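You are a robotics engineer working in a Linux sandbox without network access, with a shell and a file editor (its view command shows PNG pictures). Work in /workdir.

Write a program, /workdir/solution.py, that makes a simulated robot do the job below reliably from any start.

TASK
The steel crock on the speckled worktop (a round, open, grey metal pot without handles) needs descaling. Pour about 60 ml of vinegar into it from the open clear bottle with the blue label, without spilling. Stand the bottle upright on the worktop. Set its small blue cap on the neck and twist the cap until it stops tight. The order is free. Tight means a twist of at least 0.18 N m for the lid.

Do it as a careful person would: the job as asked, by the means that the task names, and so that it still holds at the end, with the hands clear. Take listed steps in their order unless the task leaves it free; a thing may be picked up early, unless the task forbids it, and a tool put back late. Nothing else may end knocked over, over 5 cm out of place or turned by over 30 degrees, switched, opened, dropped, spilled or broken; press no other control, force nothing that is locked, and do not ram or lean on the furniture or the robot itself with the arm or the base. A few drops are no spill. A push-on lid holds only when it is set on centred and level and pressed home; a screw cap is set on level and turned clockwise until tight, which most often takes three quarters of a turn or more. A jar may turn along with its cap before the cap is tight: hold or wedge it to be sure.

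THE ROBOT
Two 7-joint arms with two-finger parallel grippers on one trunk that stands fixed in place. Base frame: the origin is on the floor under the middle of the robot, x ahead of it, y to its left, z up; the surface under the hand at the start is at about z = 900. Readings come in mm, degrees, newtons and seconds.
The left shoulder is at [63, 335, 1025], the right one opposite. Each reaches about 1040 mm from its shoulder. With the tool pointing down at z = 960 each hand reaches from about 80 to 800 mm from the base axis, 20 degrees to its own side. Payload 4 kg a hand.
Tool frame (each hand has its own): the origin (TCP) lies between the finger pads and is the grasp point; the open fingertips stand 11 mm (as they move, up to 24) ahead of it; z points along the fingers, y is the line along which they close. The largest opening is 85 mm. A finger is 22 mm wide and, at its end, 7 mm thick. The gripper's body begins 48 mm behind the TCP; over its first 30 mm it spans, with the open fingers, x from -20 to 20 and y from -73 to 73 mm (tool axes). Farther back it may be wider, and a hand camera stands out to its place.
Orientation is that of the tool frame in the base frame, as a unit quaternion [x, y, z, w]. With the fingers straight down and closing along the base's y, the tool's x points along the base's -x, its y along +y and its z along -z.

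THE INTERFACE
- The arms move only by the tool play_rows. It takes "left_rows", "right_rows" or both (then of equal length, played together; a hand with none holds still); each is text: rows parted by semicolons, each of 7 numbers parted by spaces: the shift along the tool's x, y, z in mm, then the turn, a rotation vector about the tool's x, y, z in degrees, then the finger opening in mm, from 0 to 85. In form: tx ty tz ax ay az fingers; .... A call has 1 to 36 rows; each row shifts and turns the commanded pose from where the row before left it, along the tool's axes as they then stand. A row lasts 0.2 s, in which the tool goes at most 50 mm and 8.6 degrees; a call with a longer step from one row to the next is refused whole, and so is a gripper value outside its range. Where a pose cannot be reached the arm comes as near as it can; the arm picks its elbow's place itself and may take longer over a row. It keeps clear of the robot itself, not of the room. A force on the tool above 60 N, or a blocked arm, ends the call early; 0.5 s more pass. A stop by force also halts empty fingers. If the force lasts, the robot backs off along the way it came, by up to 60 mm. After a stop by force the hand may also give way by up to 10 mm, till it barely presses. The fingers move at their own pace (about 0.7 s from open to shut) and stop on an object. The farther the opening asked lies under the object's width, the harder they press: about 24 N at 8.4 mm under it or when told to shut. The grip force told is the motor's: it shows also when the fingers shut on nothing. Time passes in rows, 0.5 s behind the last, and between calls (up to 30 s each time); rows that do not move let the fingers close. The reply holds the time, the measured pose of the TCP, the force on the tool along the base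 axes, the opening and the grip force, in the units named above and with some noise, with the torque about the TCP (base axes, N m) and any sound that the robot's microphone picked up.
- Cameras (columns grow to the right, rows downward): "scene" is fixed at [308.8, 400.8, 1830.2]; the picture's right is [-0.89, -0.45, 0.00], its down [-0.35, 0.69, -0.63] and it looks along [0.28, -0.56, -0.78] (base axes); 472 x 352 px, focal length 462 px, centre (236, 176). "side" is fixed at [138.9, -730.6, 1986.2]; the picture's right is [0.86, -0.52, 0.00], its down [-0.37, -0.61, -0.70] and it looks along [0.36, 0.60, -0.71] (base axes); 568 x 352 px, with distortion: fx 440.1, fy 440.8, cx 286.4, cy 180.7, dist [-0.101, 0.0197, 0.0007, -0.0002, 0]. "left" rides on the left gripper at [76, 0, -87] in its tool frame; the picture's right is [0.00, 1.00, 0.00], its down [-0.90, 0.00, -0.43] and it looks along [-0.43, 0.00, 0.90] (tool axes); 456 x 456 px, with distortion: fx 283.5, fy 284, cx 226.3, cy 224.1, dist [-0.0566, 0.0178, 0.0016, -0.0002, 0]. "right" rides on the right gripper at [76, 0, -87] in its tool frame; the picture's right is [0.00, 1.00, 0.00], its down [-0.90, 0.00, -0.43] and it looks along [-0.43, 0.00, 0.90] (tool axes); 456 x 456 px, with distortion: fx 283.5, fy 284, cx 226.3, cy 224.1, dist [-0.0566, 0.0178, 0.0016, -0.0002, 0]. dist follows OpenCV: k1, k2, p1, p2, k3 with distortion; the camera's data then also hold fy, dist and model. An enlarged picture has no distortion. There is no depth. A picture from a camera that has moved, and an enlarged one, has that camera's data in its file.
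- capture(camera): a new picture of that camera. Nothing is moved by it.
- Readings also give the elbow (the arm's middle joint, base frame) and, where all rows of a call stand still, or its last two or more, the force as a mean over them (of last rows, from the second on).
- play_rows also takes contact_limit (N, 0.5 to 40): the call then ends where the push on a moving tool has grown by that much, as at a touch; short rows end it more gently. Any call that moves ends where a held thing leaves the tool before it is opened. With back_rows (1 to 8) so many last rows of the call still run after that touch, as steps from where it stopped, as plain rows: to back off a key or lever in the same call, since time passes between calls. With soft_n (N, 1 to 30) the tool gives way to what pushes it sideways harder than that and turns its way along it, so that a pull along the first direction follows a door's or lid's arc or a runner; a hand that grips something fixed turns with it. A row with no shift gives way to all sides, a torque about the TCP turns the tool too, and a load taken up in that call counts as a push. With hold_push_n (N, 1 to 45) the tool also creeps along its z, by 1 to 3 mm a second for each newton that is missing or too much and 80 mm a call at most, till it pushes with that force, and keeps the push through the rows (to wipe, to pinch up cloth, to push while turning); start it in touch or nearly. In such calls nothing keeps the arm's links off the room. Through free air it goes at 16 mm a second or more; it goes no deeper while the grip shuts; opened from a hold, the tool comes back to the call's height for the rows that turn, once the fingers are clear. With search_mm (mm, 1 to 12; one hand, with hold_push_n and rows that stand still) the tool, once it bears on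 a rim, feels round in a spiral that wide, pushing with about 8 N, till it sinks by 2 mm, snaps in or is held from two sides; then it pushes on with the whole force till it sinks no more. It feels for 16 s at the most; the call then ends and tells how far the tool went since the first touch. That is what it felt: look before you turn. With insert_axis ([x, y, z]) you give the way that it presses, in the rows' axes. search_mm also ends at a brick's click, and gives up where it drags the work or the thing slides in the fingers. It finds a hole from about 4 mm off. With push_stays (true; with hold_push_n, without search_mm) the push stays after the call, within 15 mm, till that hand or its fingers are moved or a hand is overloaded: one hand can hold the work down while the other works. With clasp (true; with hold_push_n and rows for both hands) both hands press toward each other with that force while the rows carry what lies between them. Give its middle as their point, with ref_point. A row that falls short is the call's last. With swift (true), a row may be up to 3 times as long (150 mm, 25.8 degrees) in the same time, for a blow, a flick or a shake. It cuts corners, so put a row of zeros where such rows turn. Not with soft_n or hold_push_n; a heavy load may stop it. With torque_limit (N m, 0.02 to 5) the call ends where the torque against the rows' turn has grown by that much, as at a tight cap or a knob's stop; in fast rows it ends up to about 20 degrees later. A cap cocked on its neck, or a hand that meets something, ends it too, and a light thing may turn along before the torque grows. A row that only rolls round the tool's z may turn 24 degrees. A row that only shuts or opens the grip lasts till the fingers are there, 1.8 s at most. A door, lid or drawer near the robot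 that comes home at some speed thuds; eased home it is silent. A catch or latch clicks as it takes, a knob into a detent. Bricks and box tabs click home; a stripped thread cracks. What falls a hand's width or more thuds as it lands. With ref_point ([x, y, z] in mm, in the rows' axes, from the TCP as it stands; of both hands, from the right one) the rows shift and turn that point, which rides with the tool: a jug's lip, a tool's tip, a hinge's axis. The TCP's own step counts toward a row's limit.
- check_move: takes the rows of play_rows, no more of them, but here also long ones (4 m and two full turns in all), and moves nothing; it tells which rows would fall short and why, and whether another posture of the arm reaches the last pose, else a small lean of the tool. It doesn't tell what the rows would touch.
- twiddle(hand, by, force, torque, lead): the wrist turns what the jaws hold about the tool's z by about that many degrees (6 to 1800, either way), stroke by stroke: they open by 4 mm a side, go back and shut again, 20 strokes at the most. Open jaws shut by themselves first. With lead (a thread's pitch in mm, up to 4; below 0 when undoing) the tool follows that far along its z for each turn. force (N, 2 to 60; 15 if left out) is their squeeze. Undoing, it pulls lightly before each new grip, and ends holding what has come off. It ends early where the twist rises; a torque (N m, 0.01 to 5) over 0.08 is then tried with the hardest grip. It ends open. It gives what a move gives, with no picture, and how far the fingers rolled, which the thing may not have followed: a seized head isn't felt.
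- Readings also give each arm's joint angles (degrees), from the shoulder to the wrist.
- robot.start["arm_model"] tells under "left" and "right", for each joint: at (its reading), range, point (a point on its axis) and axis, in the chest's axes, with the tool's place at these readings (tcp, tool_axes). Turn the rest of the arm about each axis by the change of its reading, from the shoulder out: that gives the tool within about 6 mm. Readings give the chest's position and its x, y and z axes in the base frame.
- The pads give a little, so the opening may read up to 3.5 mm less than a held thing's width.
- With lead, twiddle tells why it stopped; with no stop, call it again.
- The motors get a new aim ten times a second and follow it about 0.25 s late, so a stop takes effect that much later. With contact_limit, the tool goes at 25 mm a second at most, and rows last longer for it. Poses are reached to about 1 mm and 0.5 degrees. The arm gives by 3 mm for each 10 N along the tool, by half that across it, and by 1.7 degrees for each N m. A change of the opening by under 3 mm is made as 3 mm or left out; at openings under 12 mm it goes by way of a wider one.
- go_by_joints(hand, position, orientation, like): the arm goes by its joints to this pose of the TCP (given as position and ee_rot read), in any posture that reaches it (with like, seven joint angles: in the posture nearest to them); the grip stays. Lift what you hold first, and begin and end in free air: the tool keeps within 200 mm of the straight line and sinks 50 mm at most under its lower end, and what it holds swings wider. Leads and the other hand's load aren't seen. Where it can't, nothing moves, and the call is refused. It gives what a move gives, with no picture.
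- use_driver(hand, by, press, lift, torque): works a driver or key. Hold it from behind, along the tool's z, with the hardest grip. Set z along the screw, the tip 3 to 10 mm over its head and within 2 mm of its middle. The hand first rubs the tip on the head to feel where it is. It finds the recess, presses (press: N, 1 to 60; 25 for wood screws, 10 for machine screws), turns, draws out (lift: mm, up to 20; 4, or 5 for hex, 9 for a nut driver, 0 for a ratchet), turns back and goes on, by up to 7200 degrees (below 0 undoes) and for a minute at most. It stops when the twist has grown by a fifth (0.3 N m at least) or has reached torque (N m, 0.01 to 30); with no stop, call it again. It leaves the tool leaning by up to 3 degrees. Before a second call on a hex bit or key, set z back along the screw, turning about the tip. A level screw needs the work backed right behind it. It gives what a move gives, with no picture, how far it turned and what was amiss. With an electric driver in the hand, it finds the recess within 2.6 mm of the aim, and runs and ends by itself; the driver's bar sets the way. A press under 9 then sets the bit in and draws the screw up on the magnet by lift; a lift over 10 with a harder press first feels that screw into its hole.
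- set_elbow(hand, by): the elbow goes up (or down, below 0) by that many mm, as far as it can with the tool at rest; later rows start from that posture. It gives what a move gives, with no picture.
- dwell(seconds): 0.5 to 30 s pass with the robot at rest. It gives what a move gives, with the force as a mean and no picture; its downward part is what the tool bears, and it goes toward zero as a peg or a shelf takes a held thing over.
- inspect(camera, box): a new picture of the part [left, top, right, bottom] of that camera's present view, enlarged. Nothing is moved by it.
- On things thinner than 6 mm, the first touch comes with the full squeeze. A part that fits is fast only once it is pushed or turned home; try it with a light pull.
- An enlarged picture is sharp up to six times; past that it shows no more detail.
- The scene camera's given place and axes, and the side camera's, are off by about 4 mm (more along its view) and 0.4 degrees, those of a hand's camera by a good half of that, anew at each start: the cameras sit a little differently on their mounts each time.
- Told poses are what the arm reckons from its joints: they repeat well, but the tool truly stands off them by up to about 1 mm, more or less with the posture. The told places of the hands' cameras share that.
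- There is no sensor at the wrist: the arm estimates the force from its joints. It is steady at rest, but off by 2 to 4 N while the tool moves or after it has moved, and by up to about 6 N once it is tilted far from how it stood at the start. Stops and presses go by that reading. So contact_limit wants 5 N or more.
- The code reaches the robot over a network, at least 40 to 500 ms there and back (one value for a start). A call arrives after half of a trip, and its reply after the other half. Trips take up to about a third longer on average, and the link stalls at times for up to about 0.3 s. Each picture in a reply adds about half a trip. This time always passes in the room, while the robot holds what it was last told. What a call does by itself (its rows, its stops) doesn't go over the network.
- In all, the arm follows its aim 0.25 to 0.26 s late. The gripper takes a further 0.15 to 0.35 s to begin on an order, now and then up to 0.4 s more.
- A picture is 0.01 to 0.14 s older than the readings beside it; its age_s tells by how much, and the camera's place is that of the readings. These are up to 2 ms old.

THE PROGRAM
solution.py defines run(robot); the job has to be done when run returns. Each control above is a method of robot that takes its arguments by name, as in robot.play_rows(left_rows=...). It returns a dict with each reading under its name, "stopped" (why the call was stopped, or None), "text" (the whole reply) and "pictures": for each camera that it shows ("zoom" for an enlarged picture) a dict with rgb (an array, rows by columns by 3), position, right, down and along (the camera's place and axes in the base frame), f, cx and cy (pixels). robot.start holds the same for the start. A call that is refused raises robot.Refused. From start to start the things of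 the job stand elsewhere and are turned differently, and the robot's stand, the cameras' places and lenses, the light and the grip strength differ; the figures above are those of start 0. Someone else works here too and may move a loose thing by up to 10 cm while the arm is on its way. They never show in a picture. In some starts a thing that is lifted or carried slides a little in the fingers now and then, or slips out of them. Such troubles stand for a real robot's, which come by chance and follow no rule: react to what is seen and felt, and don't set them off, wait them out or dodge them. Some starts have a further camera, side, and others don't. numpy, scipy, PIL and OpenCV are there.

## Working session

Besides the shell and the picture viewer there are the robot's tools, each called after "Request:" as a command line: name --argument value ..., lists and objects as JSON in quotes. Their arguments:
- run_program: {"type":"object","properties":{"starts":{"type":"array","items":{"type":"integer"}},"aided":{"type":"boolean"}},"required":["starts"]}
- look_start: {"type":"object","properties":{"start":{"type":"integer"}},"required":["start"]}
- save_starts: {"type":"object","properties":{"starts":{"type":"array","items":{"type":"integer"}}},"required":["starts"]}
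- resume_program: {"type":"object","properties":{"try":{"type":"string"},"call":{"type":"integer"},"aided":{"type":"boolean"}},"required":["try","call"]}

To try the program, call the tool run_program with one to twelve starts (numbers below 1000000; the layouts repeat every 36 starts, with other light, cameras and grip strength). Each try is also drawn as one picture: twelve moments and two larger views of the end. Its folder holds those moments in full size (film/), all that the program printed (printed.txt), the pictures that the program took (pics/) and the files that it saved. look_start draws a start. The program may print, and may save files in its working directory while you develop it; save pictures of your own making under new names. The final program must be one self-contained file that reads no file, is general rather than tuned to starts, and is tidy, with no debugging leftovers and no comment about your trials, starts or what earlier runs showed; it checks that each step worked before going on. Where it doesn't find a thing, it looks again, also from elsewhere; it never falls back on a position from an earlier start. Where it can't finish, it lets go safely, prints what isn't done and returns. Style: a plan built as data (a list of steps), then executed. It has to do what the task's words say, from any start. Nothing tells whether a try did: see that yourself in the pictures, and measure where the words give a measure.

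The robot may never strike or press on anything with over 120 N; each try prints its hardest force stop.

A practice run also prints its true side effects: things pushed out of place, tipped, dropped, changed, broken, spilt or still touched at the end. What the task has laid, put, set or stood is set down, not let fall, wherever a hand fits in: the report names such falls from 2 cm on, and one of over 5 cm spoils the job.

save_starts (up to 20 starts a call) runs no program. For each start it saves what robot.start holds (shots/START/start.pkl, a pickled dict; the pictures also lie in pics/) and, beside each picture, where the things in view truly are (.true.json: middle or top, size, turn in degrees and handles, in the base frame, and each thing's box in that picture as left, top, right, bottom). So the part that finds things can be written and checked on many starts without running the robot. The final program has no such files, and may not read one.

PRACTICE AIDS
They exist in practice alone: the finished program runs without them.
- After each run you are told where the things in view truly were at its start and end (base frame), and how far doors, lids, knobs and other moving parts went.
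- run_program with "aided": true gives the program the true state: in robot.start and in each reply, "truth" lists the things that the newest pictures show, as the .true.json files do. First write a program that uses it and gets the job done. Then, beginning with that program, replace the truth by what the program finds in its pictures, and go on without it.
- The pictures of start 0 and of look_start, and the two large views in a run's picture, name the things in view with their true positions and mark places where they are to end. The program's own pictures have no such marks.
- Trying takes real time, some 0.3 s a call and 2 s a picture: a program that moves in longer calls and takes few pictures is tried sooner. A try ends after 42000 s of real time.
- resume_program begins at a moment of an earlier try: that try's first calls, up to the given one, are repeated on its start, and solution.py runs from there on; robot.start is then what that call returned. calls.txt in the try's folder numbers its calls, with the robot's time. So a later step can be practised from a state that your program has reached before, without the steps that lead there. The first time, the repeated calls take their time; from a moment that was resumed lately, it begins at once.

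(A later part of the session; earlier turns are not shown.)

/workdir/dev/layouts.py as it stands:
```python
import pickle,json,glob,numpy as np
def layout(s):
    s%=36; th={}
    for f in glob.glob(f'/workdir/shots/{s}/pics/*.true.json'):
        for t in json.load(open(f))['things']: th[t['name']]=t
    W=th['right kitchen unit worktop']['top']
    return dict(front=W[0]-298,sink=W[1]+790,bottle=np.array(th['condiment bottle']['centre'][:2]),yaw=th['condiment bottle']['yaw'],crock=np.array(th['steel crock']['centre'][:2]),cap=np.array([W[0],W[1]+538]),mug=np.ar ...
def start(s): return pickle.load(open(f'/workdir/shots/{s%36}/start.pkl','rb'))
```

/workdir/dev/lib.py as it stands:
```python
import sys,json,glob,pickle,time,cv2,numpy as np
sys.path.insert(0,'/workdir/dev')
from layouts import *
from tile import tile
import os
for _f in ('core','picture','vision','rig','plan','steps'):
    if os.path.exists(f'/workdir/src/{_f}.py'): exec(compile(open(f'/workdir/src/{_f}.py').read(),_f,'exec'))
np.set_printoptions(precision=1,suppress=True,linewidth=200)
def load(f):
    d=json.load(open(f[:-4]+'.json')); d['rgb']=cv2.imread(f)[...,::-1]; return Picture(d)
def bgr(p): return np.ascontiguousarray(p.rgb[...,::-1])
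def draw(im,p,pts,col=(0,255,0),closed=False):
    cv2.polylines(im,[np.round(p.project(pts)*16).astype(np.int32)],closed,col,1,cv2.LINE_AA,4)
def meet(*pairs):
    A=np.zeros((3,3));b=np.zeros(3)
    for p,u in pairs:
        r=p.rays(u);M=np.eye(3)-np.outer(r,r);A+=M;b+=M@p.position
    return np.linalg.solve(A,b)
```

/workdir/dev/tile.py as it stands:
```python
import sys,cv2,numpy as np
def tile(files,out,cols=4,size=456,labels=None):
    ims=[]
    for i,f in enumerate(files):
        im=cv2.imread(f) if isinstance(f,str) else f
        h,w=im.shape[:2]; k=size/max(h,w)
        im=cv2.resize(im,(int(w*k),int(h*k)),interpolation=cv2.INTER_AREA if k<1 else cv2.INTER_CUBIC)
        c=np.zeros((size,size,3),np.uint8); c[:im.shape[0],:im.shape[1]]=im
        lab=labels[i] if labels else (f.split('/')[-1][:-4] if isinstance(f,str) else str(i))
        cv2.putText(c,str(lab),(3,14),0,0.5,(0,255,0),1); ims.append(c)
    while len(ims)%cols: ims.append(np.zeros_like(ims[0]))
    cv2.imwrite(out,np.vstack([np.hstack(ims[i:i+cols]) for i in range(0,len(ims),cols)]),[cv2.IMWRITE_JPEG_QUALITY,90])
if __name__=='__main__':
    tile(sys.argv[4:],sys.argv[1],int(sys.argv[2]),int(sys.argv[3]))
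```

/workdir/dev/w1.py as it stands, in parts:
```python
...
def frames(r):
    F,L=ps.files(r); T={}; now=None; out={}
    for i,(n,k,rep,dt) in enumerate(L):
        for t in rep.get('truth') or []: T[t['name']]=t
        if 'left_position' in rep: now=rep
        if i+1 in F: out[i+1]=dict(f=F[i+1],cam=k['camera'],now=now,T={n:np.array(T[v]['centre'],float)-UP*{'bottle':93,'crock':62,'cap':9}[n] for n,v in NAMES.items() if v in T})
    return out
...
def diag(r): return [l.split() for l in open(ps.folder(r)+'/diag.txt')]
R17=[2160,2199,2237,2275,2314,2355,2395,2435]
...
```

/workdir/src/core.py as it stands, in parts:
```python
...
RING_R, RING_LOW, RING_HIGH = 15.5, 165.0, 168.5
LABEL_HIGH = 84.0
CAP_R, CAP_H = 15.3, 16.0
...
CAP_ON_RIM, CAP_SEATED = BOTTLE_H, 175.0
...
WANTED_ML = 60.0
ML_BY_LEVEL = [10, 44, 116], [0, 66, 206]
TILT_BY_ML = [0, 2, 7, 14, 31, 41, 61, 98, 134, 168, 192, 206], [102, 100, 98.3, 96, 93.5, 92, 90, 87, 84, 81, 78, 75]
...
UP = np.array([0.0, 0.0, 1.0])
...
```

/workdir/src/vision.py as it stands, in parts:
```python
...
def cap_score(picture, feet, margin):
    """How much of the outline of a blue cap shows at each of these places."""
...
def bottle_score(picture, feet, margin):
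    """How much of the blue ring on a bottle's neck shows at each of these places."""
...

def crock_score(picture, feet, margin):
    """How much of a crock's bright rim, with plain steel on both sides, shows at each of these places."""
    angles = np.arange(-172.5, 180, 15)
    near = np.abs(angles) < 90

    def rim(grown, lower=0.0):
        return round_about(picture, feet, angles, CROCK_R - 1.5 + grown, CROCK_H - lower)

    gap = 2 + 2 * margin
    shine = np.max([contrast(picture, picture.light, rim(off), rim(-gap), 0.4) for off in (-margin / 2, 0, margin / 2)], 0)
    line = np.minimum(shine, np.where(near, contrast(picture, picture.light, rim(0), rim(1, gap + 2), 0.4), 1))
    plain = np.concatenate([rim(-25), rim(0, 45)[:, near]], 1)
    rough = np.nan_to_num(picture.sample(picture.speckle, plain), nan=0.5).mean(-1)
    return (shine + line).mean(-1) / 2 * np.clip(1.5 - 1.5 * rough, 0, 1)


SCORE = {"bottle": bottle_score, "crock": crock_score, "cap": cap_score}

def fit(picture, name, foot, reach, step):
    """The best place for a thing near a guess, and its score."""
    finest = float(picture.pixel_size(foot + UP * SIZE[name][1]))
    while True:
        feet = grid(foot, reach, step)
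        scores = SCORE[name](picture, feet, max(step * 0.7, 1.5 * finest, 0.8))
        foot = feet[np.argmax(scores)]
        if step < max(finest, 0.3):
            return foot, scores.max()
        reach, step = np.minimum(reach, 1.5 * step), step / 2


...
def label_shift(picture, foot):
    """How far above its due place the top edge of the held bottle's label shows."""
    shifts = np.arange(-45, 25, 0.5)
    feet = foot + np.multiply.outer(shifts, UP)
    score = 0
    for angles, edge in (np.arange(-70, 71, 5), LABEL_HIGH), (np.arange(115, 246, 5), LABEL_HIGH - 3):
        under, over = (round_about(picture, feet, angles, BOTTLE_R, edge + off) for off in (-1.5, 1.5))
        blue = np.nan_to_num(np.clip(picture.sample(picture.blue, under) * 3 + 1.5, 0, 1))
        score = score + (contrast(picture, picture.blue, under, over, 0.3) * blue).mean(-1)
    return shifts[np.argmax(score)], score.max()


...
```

```bash
cd /workdir; cat dev/mock.py dev/ps.py dev/w1.py; ls runs | tail -30
```

```text
import os; os.environ['OMP_NUM_THREADS']='1'; os.environ['OPENBLAS_NUM_THREADS']='1'
import lib
from lib import *
class Mock:
    class Refused(Exception): pass
    def __init__(s,n,jig=0):
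        s.start=start(n); s.L=L=layout(n); s.arm={h:Arm(s.start,h) for h in SIDE}
        s.q={h:np.array(s.start[h+'_joint angles']) for h in SIDE}; s.w={h:85. for h in SIDE}
        s.T={k:at_height(L[k],TOP) for k in SIZE}; s.held={}; s.turned=0; s.calls=0; s.slack=99; s.hops=0; s.short=0; s.sat=False
        if jig:
            rng=np.random.default_rng(n+1000*jig)
            for k in SIZE:
                for _ in range(100):
                    t=s.T[k]+heading(rng.uniform(0,360))*rng.uniform(30,100)
                    if L['front']+SIZE[k][0]+5<t[0]<L['front']+560-SIZE[k][0] and t[1]<L['sink']+30-SIZE[k][0] and all(apart(t,s.T[o])>SIZE[k][0]+SIZE[o][0]+45 for o in SIZE if o!=k) and (L['mug'] is None or apart(t,L['mug'])>130) and apart(t,L['plate'])>180: s.T[k]=t; break
        s.T0=dict(s.T)
    def pose(s,h): return [v[0] for v in s.arm[h].forward(s.q[h])[:2]]
    def reply(s,stopped=None):
        s.calls+=1; r={'stopped':stopped}
        for h in SIDE:
            p,A=s.pose(h); r.update({h+'_position':p,h+'_ee_rot':Rotation.from_matrix(A).as_quat(),h+'_width':s.w[h],h+'_joint angles':s.q[h]})
        return r
    def dwell(s,seconds): return s.reply()
    def capture(s,camera): return {'pictures':{camera:s.start['pictures'][camera]}}
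    def inspect(s,camera,box): return {'pictures':{'zoom':s.start['pictures'][camera]}}
    def go_by_joints(s,hand,position,orientation,like): s.q[hand]=np.array(like); s.hops+=1; return s.reply()
    def play_rows(s,contact_limit=None,search_mm=None,torque_limit=None,hold_push_n=None,insert_axis=None,**k):
        (h,rows),=k.items(); h=h[:-5]; rows=[np.array(r.split(),float) for r in rows.split(';')]; p,A=s.pose(h)
        if search_mm: rows=[np.r_[np.array(insert_axis)*18,0,0,0,0]]; s.sat=True
        for r in rows:
            assert np.linalg.norm(r[:3])<50 and (np.linalg.norm(r[3:6])<8.6),r
            if torque_limit:
                if s.turned>270: return s.reply('torque')
                s.turned+=r[5]
            p=p+A@r[:3]; A=A@Rotation.from_rotvec(r[3:6],degrees=True).as_matrix()
            q,miss=s.arm[h].follow(s.q[h][None],p[None],A[None],4); s.q[h]=np.clip(q[0],s.arm[h].low,s.arm[h].high); s.slack=min(s.slack,s.arm[h].slack(q)[0]); s.short=max(s.short,miss[0])
            if h in s.held:
                n,loc=s.held[h]; s.T[n]=p+A@loc
                if r[6]>0: del s.held[h]
                if contact_limit and s.T[n][2]<TOP: return s.reply('force')
            if r[6]==0 and h not in s.held:
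                s.w[h]=0
                for n,z in (('bottle',58),('cap',25)):
                    if np.linalg.norm(s.T[n]+UP*z-p)<15: s.held[h]=(n,A.T@(s.T[n]-p)); s.w[h]=SIZE[n][0]*2
            elif r[6]>0: s.w[h]=r[6]
        return s.reply()
def trial(n,jig=0,verbose=False):
    m=Mock(n,jig); L=m.L; out=[]
    class W:
        front,sink=L['front'],L['sink']; clutter=[(*L['plate'],115,95)]+([(*L['mug'],80,95)] if L['mug'] is not None else [])
        def __init__(s,p): pass
        def room_at(s,xy):
            xy=np.array(xy); d=[xy[:,0]-s.front,s.sink-xy[:,1]]+[apart(xy,np.array(c))-c[2]+25 for c in s.clutter]+[apart(xy,m.T0[k])-SIZE[k][0]-10 for k in SIZE]
            return np.min(d,0)
    def sight(self,hand,name,picture=None): self.place[name]=at_height(m.T[name],TOP); self.missing.discard(name); return True
    lib.Worktop=W; Scene.sight=sight; lib.label_shift=lambda p,f:(0.,1.); lib.level_scores=lambda p,f:(LEVELS==44)*0.2
    lib.fit=lambda p,name,foot,reach,step:(m.T[name].copy(),1.)
    lib.print=lambda *a:out.append(' '.join(map(str,a)))
    win=Routes.winner
    def winner(self):
        w=win(self)
        if w: info.append(w)
        return w
    info=[]; Routes.winner=winner; jobs=[]; init=Job.__init__
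    def ini(self,r): init(self,r); jobs.append(self)
    Job.__init__=ini; lf=Scene.look_from
    def look(self,hand,side,*a):
        ok=lf(self,hand,side,*a)
        if not ok: out.append(f'noview {hand} {side}')
        return ok
    Scene.look_from=look
    t=time.time()
    try: run(m)
    finally: Routes.winner=win; Job.__init__=init; Scene.look_from=lf
    j=jobs[0]; c=j.cap_route; pour=[w for w in info if 'side' in w and 'grasp_yaw' not in w]
    print(n,jig,j.holder[0],'pour',[('%.2f'%w['safe'],int(w['lift'])) for w in pour],'spot',m.T['bottle'][:2].round(),c and 'cap %.2f pitch %d'%(c['safe'],c['pitch']),'slack %.0f short %.1f calls %d hops %d %.0fs'%(m.slack,m.short,m.calls,m.hops,time.time()-t),out,flush=True)
if __name__=='__main__':
    jig=int(sys.argv[1])
    for n in map(int,sys.argv[2:]): trial(n,jig)
import sys,glob,pickle; sys.path.insert(0,'/workdir/dev')
from tile import tile
def folder(r): return sorted(glob.glob(f'/workdir/runs/*start{r}' if '_' not in str(r) else f'/workdir/runs/{r}'))[-1]
def files(r):
    d=folder(r); L=pickle.load(open(d+'/log.pkl','rb'))
    fs=[f for f in sorted(glob.glob(d+'/pics/*.png')) if '/000_' not in f]
    ix=[i+1 for i,e in enumerate(L) if e[0] in('capture','inspect')]
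    return dict(zip(ix,fs)),L
if __name__=='__main__':
  fs=[];lab=[]
  for a in sys.argv[4:]:
    r,cs=a.split(':'); F,_=files(r)
    for c in cs.split(','): fs.append(F[int(c)]); lab.append(f'{r} {c}')
  tile(fs,sys.argv[1],int(sys.argv[2]),int(sys.argv[3]),lab)
from lib import *
import ps
NAMES = {"bottle": "condiment bottle", "crock": "steel crock", "cap": "lid"}
def frames(r):
    F,L=ps.files(r); T={}; now=None; out={}
    for i,(n,k,rep,dt) in enumerate(L):
        for t in rep.get('truth') or []: T[t['name']]=t
        if 'left_position' in rep: now=rep
        if i+1 in F: out[i+1]=dict(f=F[i+1],cam=k['camera'],now=now,T={n:np.array(T[v]['centre'],float)-UP*{'bottle':93,'crock':62,'cap':9}[n] for n,v in NAMES.items() if v in T})
    return out
def pose(d): h=d['cam']; return np.array(d['now'][h+'_position']),Rotation.from_quat(d['now'][h+'_ee_rot']).as_matrix()
def diag(r): return [l.split() for l in open(ps.folder(r)+'/diag.txt')]
R17=[2160,2199,2237,2275,2314,2355,2395,2435]
def wall(p,foot): 
    b=p.sample(p.blue,round_about(p,foot[None],np.tile(np.arange(-60,61,20),2),CAP_R,np.repeat([5,11],7)))[0]; return '%.2f'%np.nanmedian(b)
if __name__=='__main__':
  for r in R17:
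    D=frames(r); row=[]; neck=[]; tab=[]
    for l in diag(r):
        c=int(l[0]) if l[0].isdigit() else 0
        if l[1]=='cap_in_hand':
            d=D[c]; p=load(d['f']); P,A=pose(d); tl=A.T@(d['T']['cap']-P)
            if 'None' in l: held=A.T@(fit(p,'cap',at_height(d['T']['cap'],TOP),(8,8,0),2)[0]-P); t0=tl
            f,s=fit(p,'cap',P+A@held,(10,10,0),2); row.append(f"{A.T@(f-P)-held} {s:.2f} true {tl-t0} w{wall(p,f)}")
        if l[1]=='cap_on_neck':
            d=D[c]; p=load(d['f']); f,s=fit(p,'cap',d['T']['bottle']+UP*175,(14,14,0),2); neck.append(f'{s:.2f} w{wall(p,f)}')
        if l[1]=='sight' and l[3]=='cap' and l[4]=='True' and 'cap' in D[c]['T']:
            d=D[c]; p=load(d['f']); f,s=fit(p,'cap',d['T']['cap'],(8,8,0),2); tab.append(f'{s:.2f} w{wall(p,f)}')
    print(r,'\n   '.join(row)); print('   neck',neck,'table',tab)
014_start35976
014_start396
014_start432043
014_start559988
014_start720009
014_start7312
014_start844429
014_start90037
014_start972014
015_start1086
015_start1124
015_start1163
015_start1201
015_start1241
015_start1280
015_start1317
015_start1354
015_start1392
015_start1430
015_start1473
015_start1510
016_start1510
017_start2160
017_start2199
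017_start2237
017_start2275
017_start2314
017_start2355
017_start2395
017_start2435
```

```bash
cd /workdir; for r in 2160 2355 2435; do echo == $r; grep -n -E "crock|==" runs/017_start$r/diag.txt | sed -n 1,40p | cut -c1-140 | awk '/pour 60/,/stand the/' ; done; cat dev/lib.py dev/w2.py
```

```text
== 2160
32:46 == pour 60 ml into the crock t 69.5 real 226
33:47 guesses crock ['0.61']
34:47 sight right crock True [3.5 6.5]
35:49 guesses crock ['0.66']
36:49 sight right crock True [3.5 7. ]
37:51 guesses crock ['0.32']
38:53 guesses crock ['0.21']
39:54 guesses crock ['0.18']
40:54 sight right crock False [3.5 7. ]
41:56 guesses crock ['0.50']
42:58 guesses crock ['0.49']
43:59 guesses crock ['0.21']
44:59 sight right crock True [3.5 7. ]
48:63 guesses crock ['0.43']
49:65 guesses crock ['0.19']
50:66 guesses crock ['0.20']
51:66 sight right crock True [3.5 7. ]
55:73 == stand the bottle on the worktop t 107.3 real 354
== 2355
34:47 == pour 60 ml into the crock t 68.5 real 225
35:48 guesses crock ['0.84']
36:48 sight right crock True [-3.5 -5.5]
37:50 guesses crock ['0.48']
38:52 guesses crock ['0.27']
39:53 guesses crock ['0.26']
40:53 sight right crock True [-3.5 -5.5]
44:57 guesses crock ['0.31']
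45:59 guesses crock ['0.20']
46:60 guesses crock ['0.24']
47:60 sight right crock False [-3.5 -5.5]
48:62 guesses crock ['0.31']
49:64 guesses crock ['0.23']
50:65 guesses crock ['0.20']
51:65 sight right crock False [-3.5 -5.5]
52:67 guesses crock ['0.32']
53:69 guesses crock ['0.23']
54:70 guesses crock ['0.23']
55:70 sight right crock False [-3.5 -5.5]
56:73 guesses crock ['0.51']
57:75 guesses crock ['0.53']
58:76 guesses crock ['0.27']
59:76 sight right crock True [-3.5 -5.5]
63:83 == stand the bottle on the worktop t 120.8 real 398
== 2435
44:64 == pour 60 ml into the crock t 107.8 real 331
45:65 guesses crock ['0.95']
46:65 sight right crock True [2.  5.5]
47:67 guesses crock ['0.81']
48:67 sight right crock True [2.5 5. ]
52:71 guesses crock ['0.17']
53:73 guesses crock ['0.17']
54:74 guesses crock ['0.23']
55:74 sight right crock False [2.5 5. ]
56:77 guesses crock ['0.34']
57:79 guesses crock ['0.26']
58:80 guesses crock ['0.28']
59:80 sight right crock True [2.5 5. ]
63:87 == stand the bottle on the worktop t 144.6 real 446
import sys,json,glob,pickle,time,cv2,numpy as np
sys.path.insert(0,'/workdir/dev')
from layouts import *
from tile import tile
import os
for _f in ('core','picture','vision','rig','plan','steps'):
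    if os.path.exists(f'/workdir/src/{_f}.py'): exec(compile(open(f'/workdir/src/{_f}.py').read(),_f,'exec'))
np.set_printoptions(precision=1,suppress=True,linewidth=200)
def load(f):
    d=json.load(open(f[:-4]+'.json')); d['rgb']=cv2.imread(f)[...,::-1]; return Picture(d)
def bgr(p): return np.ascontiguousarray(p.rgb[...,::-1])
def draw(im,p,pts,col=(0,255,0),closed=False):
    cv2.polylines(im,[np.round(p.project(pts)*16).astype(np.int32)],closed,col,1,cv2.LINE_AA,4)
def meet(*pairs):
    A=np.zeros((3,3));b=np.zeros(3)
    for p,u in pairs:
        r=p.rays(u);M=np.eye(3)-np.outer(r,r);A+=M;b+=M@p.position
    return np.linalg.solve(A,b)
from w1 import *
import v7
def edges(p,foot):
    sh=np.arange(-20,12,0.25); feet=foot+UP*sh[:,None]; o=[]
    for ang in (np.arange(-70,71,5),np.arange(115,246,5)):
        u,v=(round_about(p,feet,ang,BOTTLE_R,80+off) for off in (-1.5,1.5))
        c=(contrast(p,p.blue,u,v,0.3)*np.nan_to_num(np.clip(p.sample(p.blue,u)*3+1.5,0,1))).mean(-1)
        o.append('%5.1f %.2f'%(sh[c.argmax()],c.max()) if c.max()>0.15 else ' '*10)
    return ' | '.join(o)
rows=[]
for n,p,f in v7.data():
    if n[-3:]=='gri' and not (rows and rows[-1][0]==n) or '_' in n and not (rows and rows[-1][0].split('_')[0]==n.split('_')[0]): rows.append((n,p,f))
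for r in R17:
    D=frames(r); c=[int(l[0]) for l in diag(r) if l[1]=='label_shift'][0]; P,A=pose(D[c]); rows.append((str(r),load(D[c]['f']),P+A@Grip().point(0.)))
for n,p,f in rows:
    p.balls=[]; s=level_scores(p,f); print(n.ljust(11),'level %.1f %.2f'%(LEVELS[s.argmax()],s.max()),edges(p,f))
```

```bash
cd /workdir; python dev/ps.py v/a.png 4 340 2160:49,51,56,63 2355:48,50,57,73 2435:67,71,72,77
```

```text
(no output)
```

View /workdir/v/a.png

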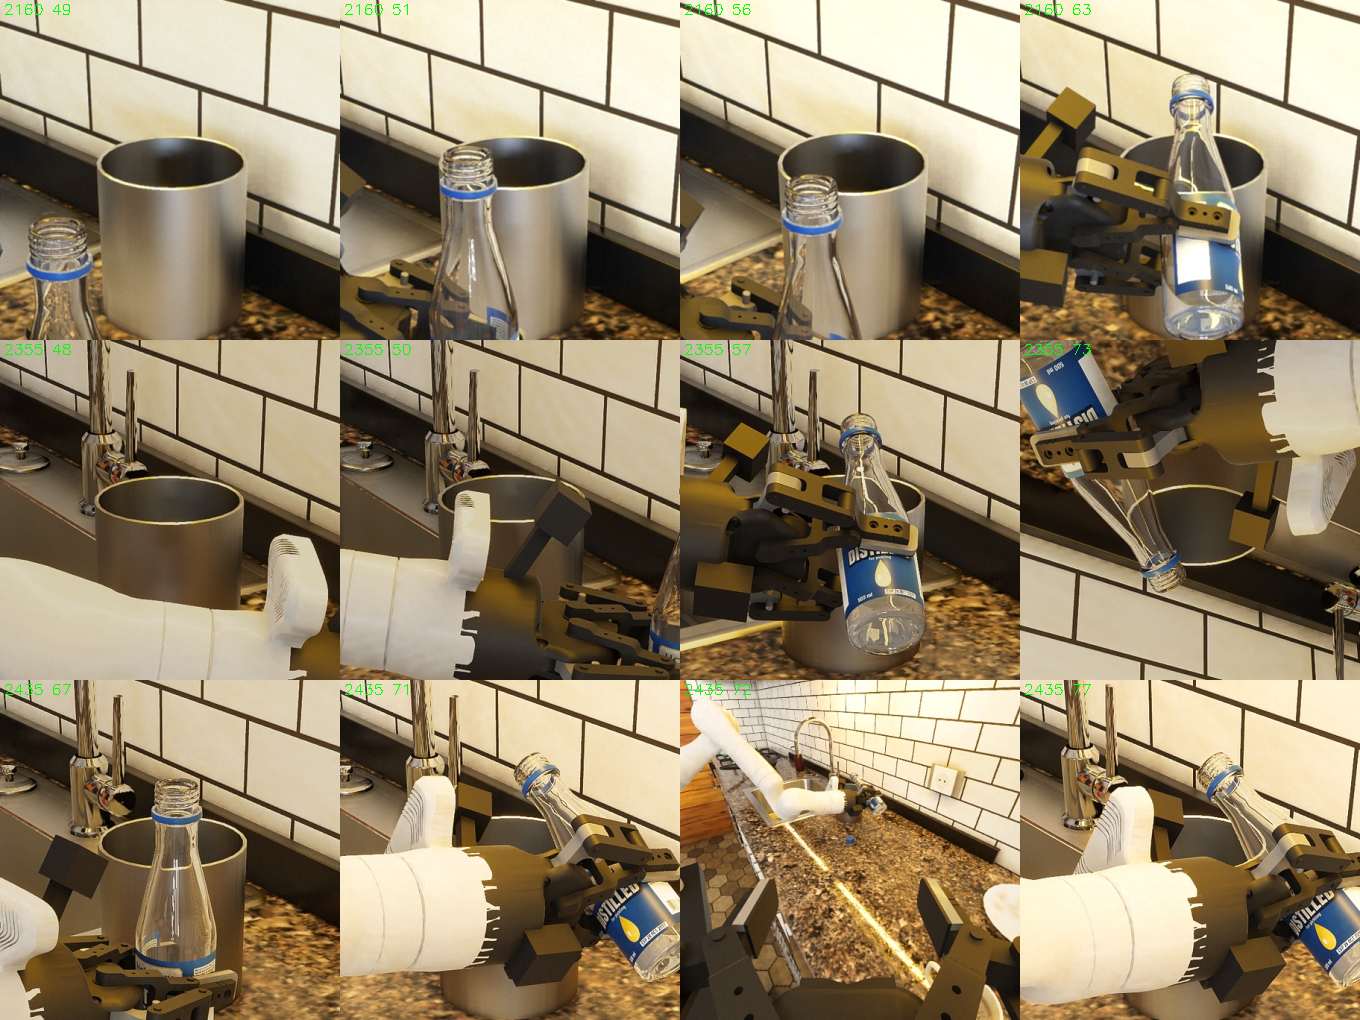

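```bash
cd /workdir; python - <<'E'
import pickle
for r in [2160,2199,2237,2275,2314,2355,2395,2435]:
    L=pickle.load(open(f'runs/017_start{r}/log.pkl','rb'))
    for i,(n,k,rep,dt) in enumerate(L):
        if 'search_mm' in k:
            h='left' if 'left_rows' in k else 'right'
            print(r,i+1,rep['stopped'],{a:b for a,b in rep.items() if 'touch' in a or 'search' in a or 'felt' in a},rep[h+'_position'],rep[h+'_ft_force'],[t['centre'] for t in rep.get('truth',[]) if t['name']=='lid'])
print(list(rep.keys()))
L=pickle.load(open(f'runs/017_start2160/log.pkl','rb'))
for n,k,rep,dt in L:
    if 'search_mm' in k: print(rep['text'][:1500])
E
python dev/w1.py
```

```text
2160 104 None {'the right tool went since the first touch': [0.2, -3.0, 0.1]} [506.4, -174.7, 1098.8] [1.3, 4.2, 4.6] [[504.0, -176.0, 1084.0]]
2199 97 stopped in row 2 (right hand): it sank and bears again, or is held from two sides; the commanded pose is now the measured one {'the right tool went since the first touch': [-1.0, -1.2, -11.5]} [494.7, -174.6, 1102.2] [-0.2, -0.5, -0.2] [[501.0, -179.0, 1084.0]]
2237 89 None {'the right tool went since the first touch': [0.7, 0.1, 0.3]} [458.3, -195.7, 1113.2] [-1.3, 1.7, 5.6] [[462.0, -191.0, 1095.0]]
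2275 90 stopped in row 2 (right hand): it sank and bears again, or is held from two sides; the commanded pose is now the measured one {'the right tool went since the first touch': [-1.0, -1.5, -11.6]} [461.5, -329.9, 1099.8] [0.7, 0.2, 1.1] [[461.0, -329.0, 1084.0]]
2275 96 stopped in row 2 (right hand): it sank and bears again, or is held from two sides; the commanded pose is now the measured one {'the right tool went since the first touch': [3.0, -2.4, -11.4]} [462.9, -329.1, 1099.7] [0.3, -1.1, 1.2] [[463.0, -328.0, 1084.0]]
2314 142 stopped in row 2 (right hand): it sank and bears again, or is held from two sides; the commanded pose is now the measured one {'the right tool went since the first touch': [-2.1, -6.0, -11.4]} [571.5, -137.9, 1097.6] [0.7, 0.0, -0.4] [[572.0, -134.0, 1084.0]]
2355 114 stopped in row 2 (right hand): it sank and bears again, or is held from two sides; the commanded pose is now the measured one {'the right tool went since the first touch': [2.2, 2.0, -11.3]} [487.3, -30.6, 1101.1] [-0.5, -0.4, 3.2] [[488.0, -30.0, 1084.0]]
2395 85 stopped in row 2 (right hand): it sank and bears again, or is held from two sides; the commanded pose is now the measured one {'the right tool went since the first touch': [0.4, 3.3, -11.4]} [435.9, -30.4, 1102.8] [0.1, 0.9, 2.2] [[436.0, -25.0, 1084.0]]
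2435 132 stopped in row 2 (right hand): it sank and bears again, or is held from two sides; the commanded pose is now the measured one {'the right tool went since the first touch': [3.0, -0.5, -11.4]} [550.9, -132.1, 1101.1] [-2.3, 2.0, 1.7] [[552.0, -131.0, 1084.0]]
['stopped', 'text', '3.98 times; it has an f, cx and cy of its own', 'truth']
t: 179.8
left_position: [503.8, -173.9, 957.2]
left_ee_rot: [0.766, -0.004, 0.643, -0.008]
left_ft_force: [-0.6, -3.7, 0.1]
left_mean force: [0.51, -0.06, -0.39]
left_moment: [0.58, -0.29, 0.17]
left_width: 52.0
left_grasp_force: 33.9
left_joint angles: [65.8, 56.1, -14.7, 89.7, -76.5, -82.8, 38.2]
left_elbow: [208.0, 14.1, 1260.9]
right_position: [506.4, -174.7, 1098.8]
right_ee_rot: [0.963, 0.271, 0.004, -0.002]
right_ft_force: [1.3, 4.2, 4.6]
right_mean force: [0.23, -0.19, 4.7]
right_moment: [-0.01, 0.11, -0.05]
right_width: 31.5
right_grasp_force: 34.2
right_joint angles: [9.6, 22.7, -15.0, 69.2, 5.6, 88.4, 7.8]
right_elbow: [219.1, -308.9, 1414.1]
right joints allow a turn about the tool's z of: [200.0, -210.0]
the right tool went since the first touch: [0.2, -3.0, 0.1]
chest position: [-0.3, 0.0, 1024.9]
chest axes: [[1.0, 0.0, 0.0001], [0.0, 1.0, -0.0001], [-0.0001, 0.0001, 1.0]]
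2160 [0. 0. 0.] 0.93 true [0. 0. 0.] w0.31
   [0. 0. 0.] 0.88 true [ 0.7  0.1 -0. ] w0.16
   [-1.   0.2 -0. ] 0.80 true [ 0.1 -0.1 -0.9] w0.23
   neck ['0.87 w0.22', '0.90 w0.77', '0.69 w0.91'] table ['0.99 w0.97', '0.68 w0.40', '0.96 w-0.06']
2199 [0. 0. 0.] 0.82 true [0. 0. 0.] w-0.42
   [ 0.4 -0.2  0.2] 0.83 true [0.5 0.3 0.3] w-0.02
   [-0.1 -0.2 -0.1] 0.77 true [ 0.  -0.4 -0.7] w-0.08
   neck ['0.85 w0.23', '0.83 w0.50', '0.88 w0.67'] table ['0.98 w0.88', '0.00 wnan', '0.97 w0.37', '0.91 w-0.59']
2237 [0. 0. 0.] 0.86 true [0. 0. 0.] w0.85
   [ 3.4 -0.5 -1.6] 0.44 true [ 1.2 -0.4 -1.2] w0.97
   [11.5  0.7 -5.3] 0.53 true [ 2.2 -0.1 -1.4] w0.02
   neck ['0.58 w-0.10', '0.47 w0.07', '0.58 w-0.00', '0.48 w-0.10', '0.58 w-0.11', '0.47 w-0.05'] table ['0.99 w0.72', '0.98 w0.63', '0.98 w0.67']
2275 [0. 0. 0.] 0.90 true [0. 0. 0.] w0.31
   [ 0.5 -0.5  0. ] 0.96 true [-0.4 -0.2  0.4] w0.40
   [-0.2 -0.8  0. ] 0.86 true [ 0.8  0.7 -0.5] w0.52
   [1.3 0.2 0. ] 0.96 true [0.7 0.2 0.3] w0.36
   [-0.  -1.5 -0. ] 0.84 true [ 0.5 -0.  -0.6] w0.64
   neck ['0.91 w0.60', '0.83 w0.05', '0.89 w0.61'] table ['0.98 w0.57', '0.00 wnan', '0.89 w0.37', '0.98 w0.25']
2314 [0. 0. 0.] 0.94 true [0. 0. 0.] w0.64
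   [-4.4 -0.3  0.9] 0.58 true [-0.8 -0.9 -3.2] w1.02
   [ 2.9 -0.3 -0.6] 0.51 true [-1.1 -0.2 -3.7] w0.66
   neck ['0.95 w0.67', '0.86 w0.05', '0.76 w0.84'] table ['0.98 w0.92', '0.99 w0.61', '0.99 w0.52']
2355 [0. 0. 0.] 0.91 true [0. 0. 0.] w-0.28
   [0.2 0.7 0. ] 0.80 true [ 0.3  0.  -0.4] w-0.06
   [ 0.7 -0.2  0.1] 0.81 true [ 0.2 -0.3 -0.4] w-0.11
   neck ['0.84 w0.02', '0.92 w0.52', '0.85 w0.60'] table ['0.99 w0.86', '0.91 w0.33', '0.97 w-0.43']
2395 [0. 0. 0.] 0.87 true [0. 0. 0.] w0.87
   [-0.5 -0.5  0.2] 0.95 true [-0.3  0.5  0.2] w0.80
   [-0.5 -0.5  0.2] 0.94 true [-0.5  0.1 -0.5] w0.84
   neck ['0.89 w0.85', '0.85 w0.14', '0.85 w0.59'] table ['0.98 w0.62', '0.98 w0.90', '0.99 w0.84', '0.98 w0.74']
2435 [0. 0. 0.] 0.85 true [0. 0. 0.] w-0.39
   [-1.3 -0.2 -0.3] 0.88 true [-0.9 -0.3 -1. ] w-0.12
   [-0.9 -0.5 -0.2] 0.84 true [-1.5 -0.1 -0.8] w-0.15
   [-0.7 -0.7 -0.1] 0.81 true [-0.6 -0.3 -1.4] w-0.18
   neck ['0.86 w-0.10', '0.93 w0.36', '0.81 w0.91'] table ['0.98 w0.78', '0.94 w0.13', '0.95 w-0.36', '0.99 w0.15', '0.89 w0.03', '0.97 w-0.36']/workdir/dev/w1.py:15: RuntimeWarning: All-NaN slice encountered
  b=p.sample(p.blue,round_about(p,foot[None],np.tile(np.arange(-60,61,20),2),CAP_R,np.repeat([5,11],7)))[0]; return '%.2f'%np.nanmedian(b)
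```

```bash
cd /workdir; cp -r src bak/src_017; python - <<'E'
import re
def sub(f,a,b,n=1):
    s=open(f).read(); assert s.count(a)>=1,(f,a); 
    if n==1: assert s.count(a)==1,(f,a,s.count(a))
    open(f,'w').write(s.replace(a,b))
sub('src/vision.py','''def crock_score(picture''','''def capped_score(picture, feet, margin):
    """How much of a cap on a bottle's neck, with the ring under it, shows at each of these places."""
    return (cap_score(picture, feet, margin) + bottle_score(picture, feet - UP * CAP_SEATED, margin)) / 2


def crock_score(picture''')
sub('src/vision.py','''def fit(picture, name, foot, reach, step):''','''def fit(picture, name, foot, reach, step, score=None):''')
sub('src/vision.py','''scores = SCORE[name](picture, feet, max(step''','''scores = (score or SCORE[name])(picture, feet, max(step''')
sub('src/vision.py','''(np.arange(-70, 71, 5), LABEL_HIGH), (np.arange(115, 246, 5), LABEL_HIGH - 3)''','''(np.arange(-70, 71, 5), LABEL_HIGH), (np.arange(115, 246, 5), LABEL_HIGH - 2)''')
sub('src/core.py','LABEL_HIGH = 84.0','LABEL_HIGH = 82.0')
sub('src/core.py','ML_BY_LEVEL = [10, 44, 116]','ML_BY_LEVEL = [10, 43.5, 116]')
E
cat > dev/w3.py <<'E'
from w1 import *
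for r in R17:
    D=frames(r); row=[]
    for l in diag(r):
        c=int(l[0]) if l[0].isdigit() else 0
        if l[1]=='cap_on_neck':
            d=D[c]; p=load(d['f']); b=d['T']['bottle']+UP*175
            f,s=fit(p,'cap',b,(14,14,0),2); g,t=fit(p,'cap',b,(14,14,0),2,capped_score)
            row.append(f'{d["cam"][0]} {(f-b)[:2]} {s:.2f} | {(g-b)[:2]} {t:.2f}')
    print(r,'\n     '.join(row))
E
cd dev; python w3.py
```

```text
2160 r [3. 0.] 0.87 | [ 2.2 -0.5] 0.65
     r [-0.2  1.5] 0.90 | [0.5 1.5] 0.63
     l [-9.2 -2.8] 0.69 | [-1.2 -3. ] 0.61
2199 r [-2.  -0.2] 0.85 | [-2.5  0. ] 0.67
     r [-0.2 -0.8] 0.83 | [-0.2 -1.5] 0.63
     l [2.  3.8] 0.88 | [3. 0.] 0.41
2237 r [-1.8 -3. ] 0.58 | [0.2 1.2] 0.34
     r [5.2 1.5] 0.47 | [0.  1.8] 0.32
     r [-2.  -3.2] 0.58 | [-0.2  1. ] 0.34
     r [4.8 2. ] 0.48 | [-0.2  2. ] 0.32
     r [-1.8 -3.2] 0.58 | [-0.2  1.2] 0.34
     r [3.8 1.5] 0.47 | [-0.2  2.2] 0.32
2275 r [ 1.5 -0.5] 0.91 | [1.5 0. ] 0.67
     r [1.  0.8] 0.83 | [0.5 0.5] 0.63
     l [-0.2  4.2] 0.89 | [-0.5  3.8] 0.39
2314 r [ 1.2 -4. ] 0.95 | [ 3.5 -1.8] 0.57
     r [3.8 1. ] 0.86 | [3.2 0.8] 0.58
     l [-12.2   8.5] 0.76 | [-2.2  3.2] 0.37
2355 r [1.5 2.5] 0.84 | [1. 2.] 0.52
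     r [-4.5  2. ] 0.92 | [-2.   0.5] 0.55
     l [0.2 6.5] 0.85 | [1.5 2.5] 0.31
2395 r [1.8 1.2] 0.89 | [1.5 2. ] 0.67
     r [0.5 2.5] 0.85 | [-0.5  2.2] 0.61
     l [-0.8  3.2] 0.85 | [-0.8  0. ] 0.42
2435 r [4.2 2.8] 0.86 | [1.5 1.5] 0.42
     r [-1.5  1.2] 0.93 | [ 1.  -0.5] 0.46
     l [-0.8  1. ] 0.81 | [-5.2  1. ] 0.36
```

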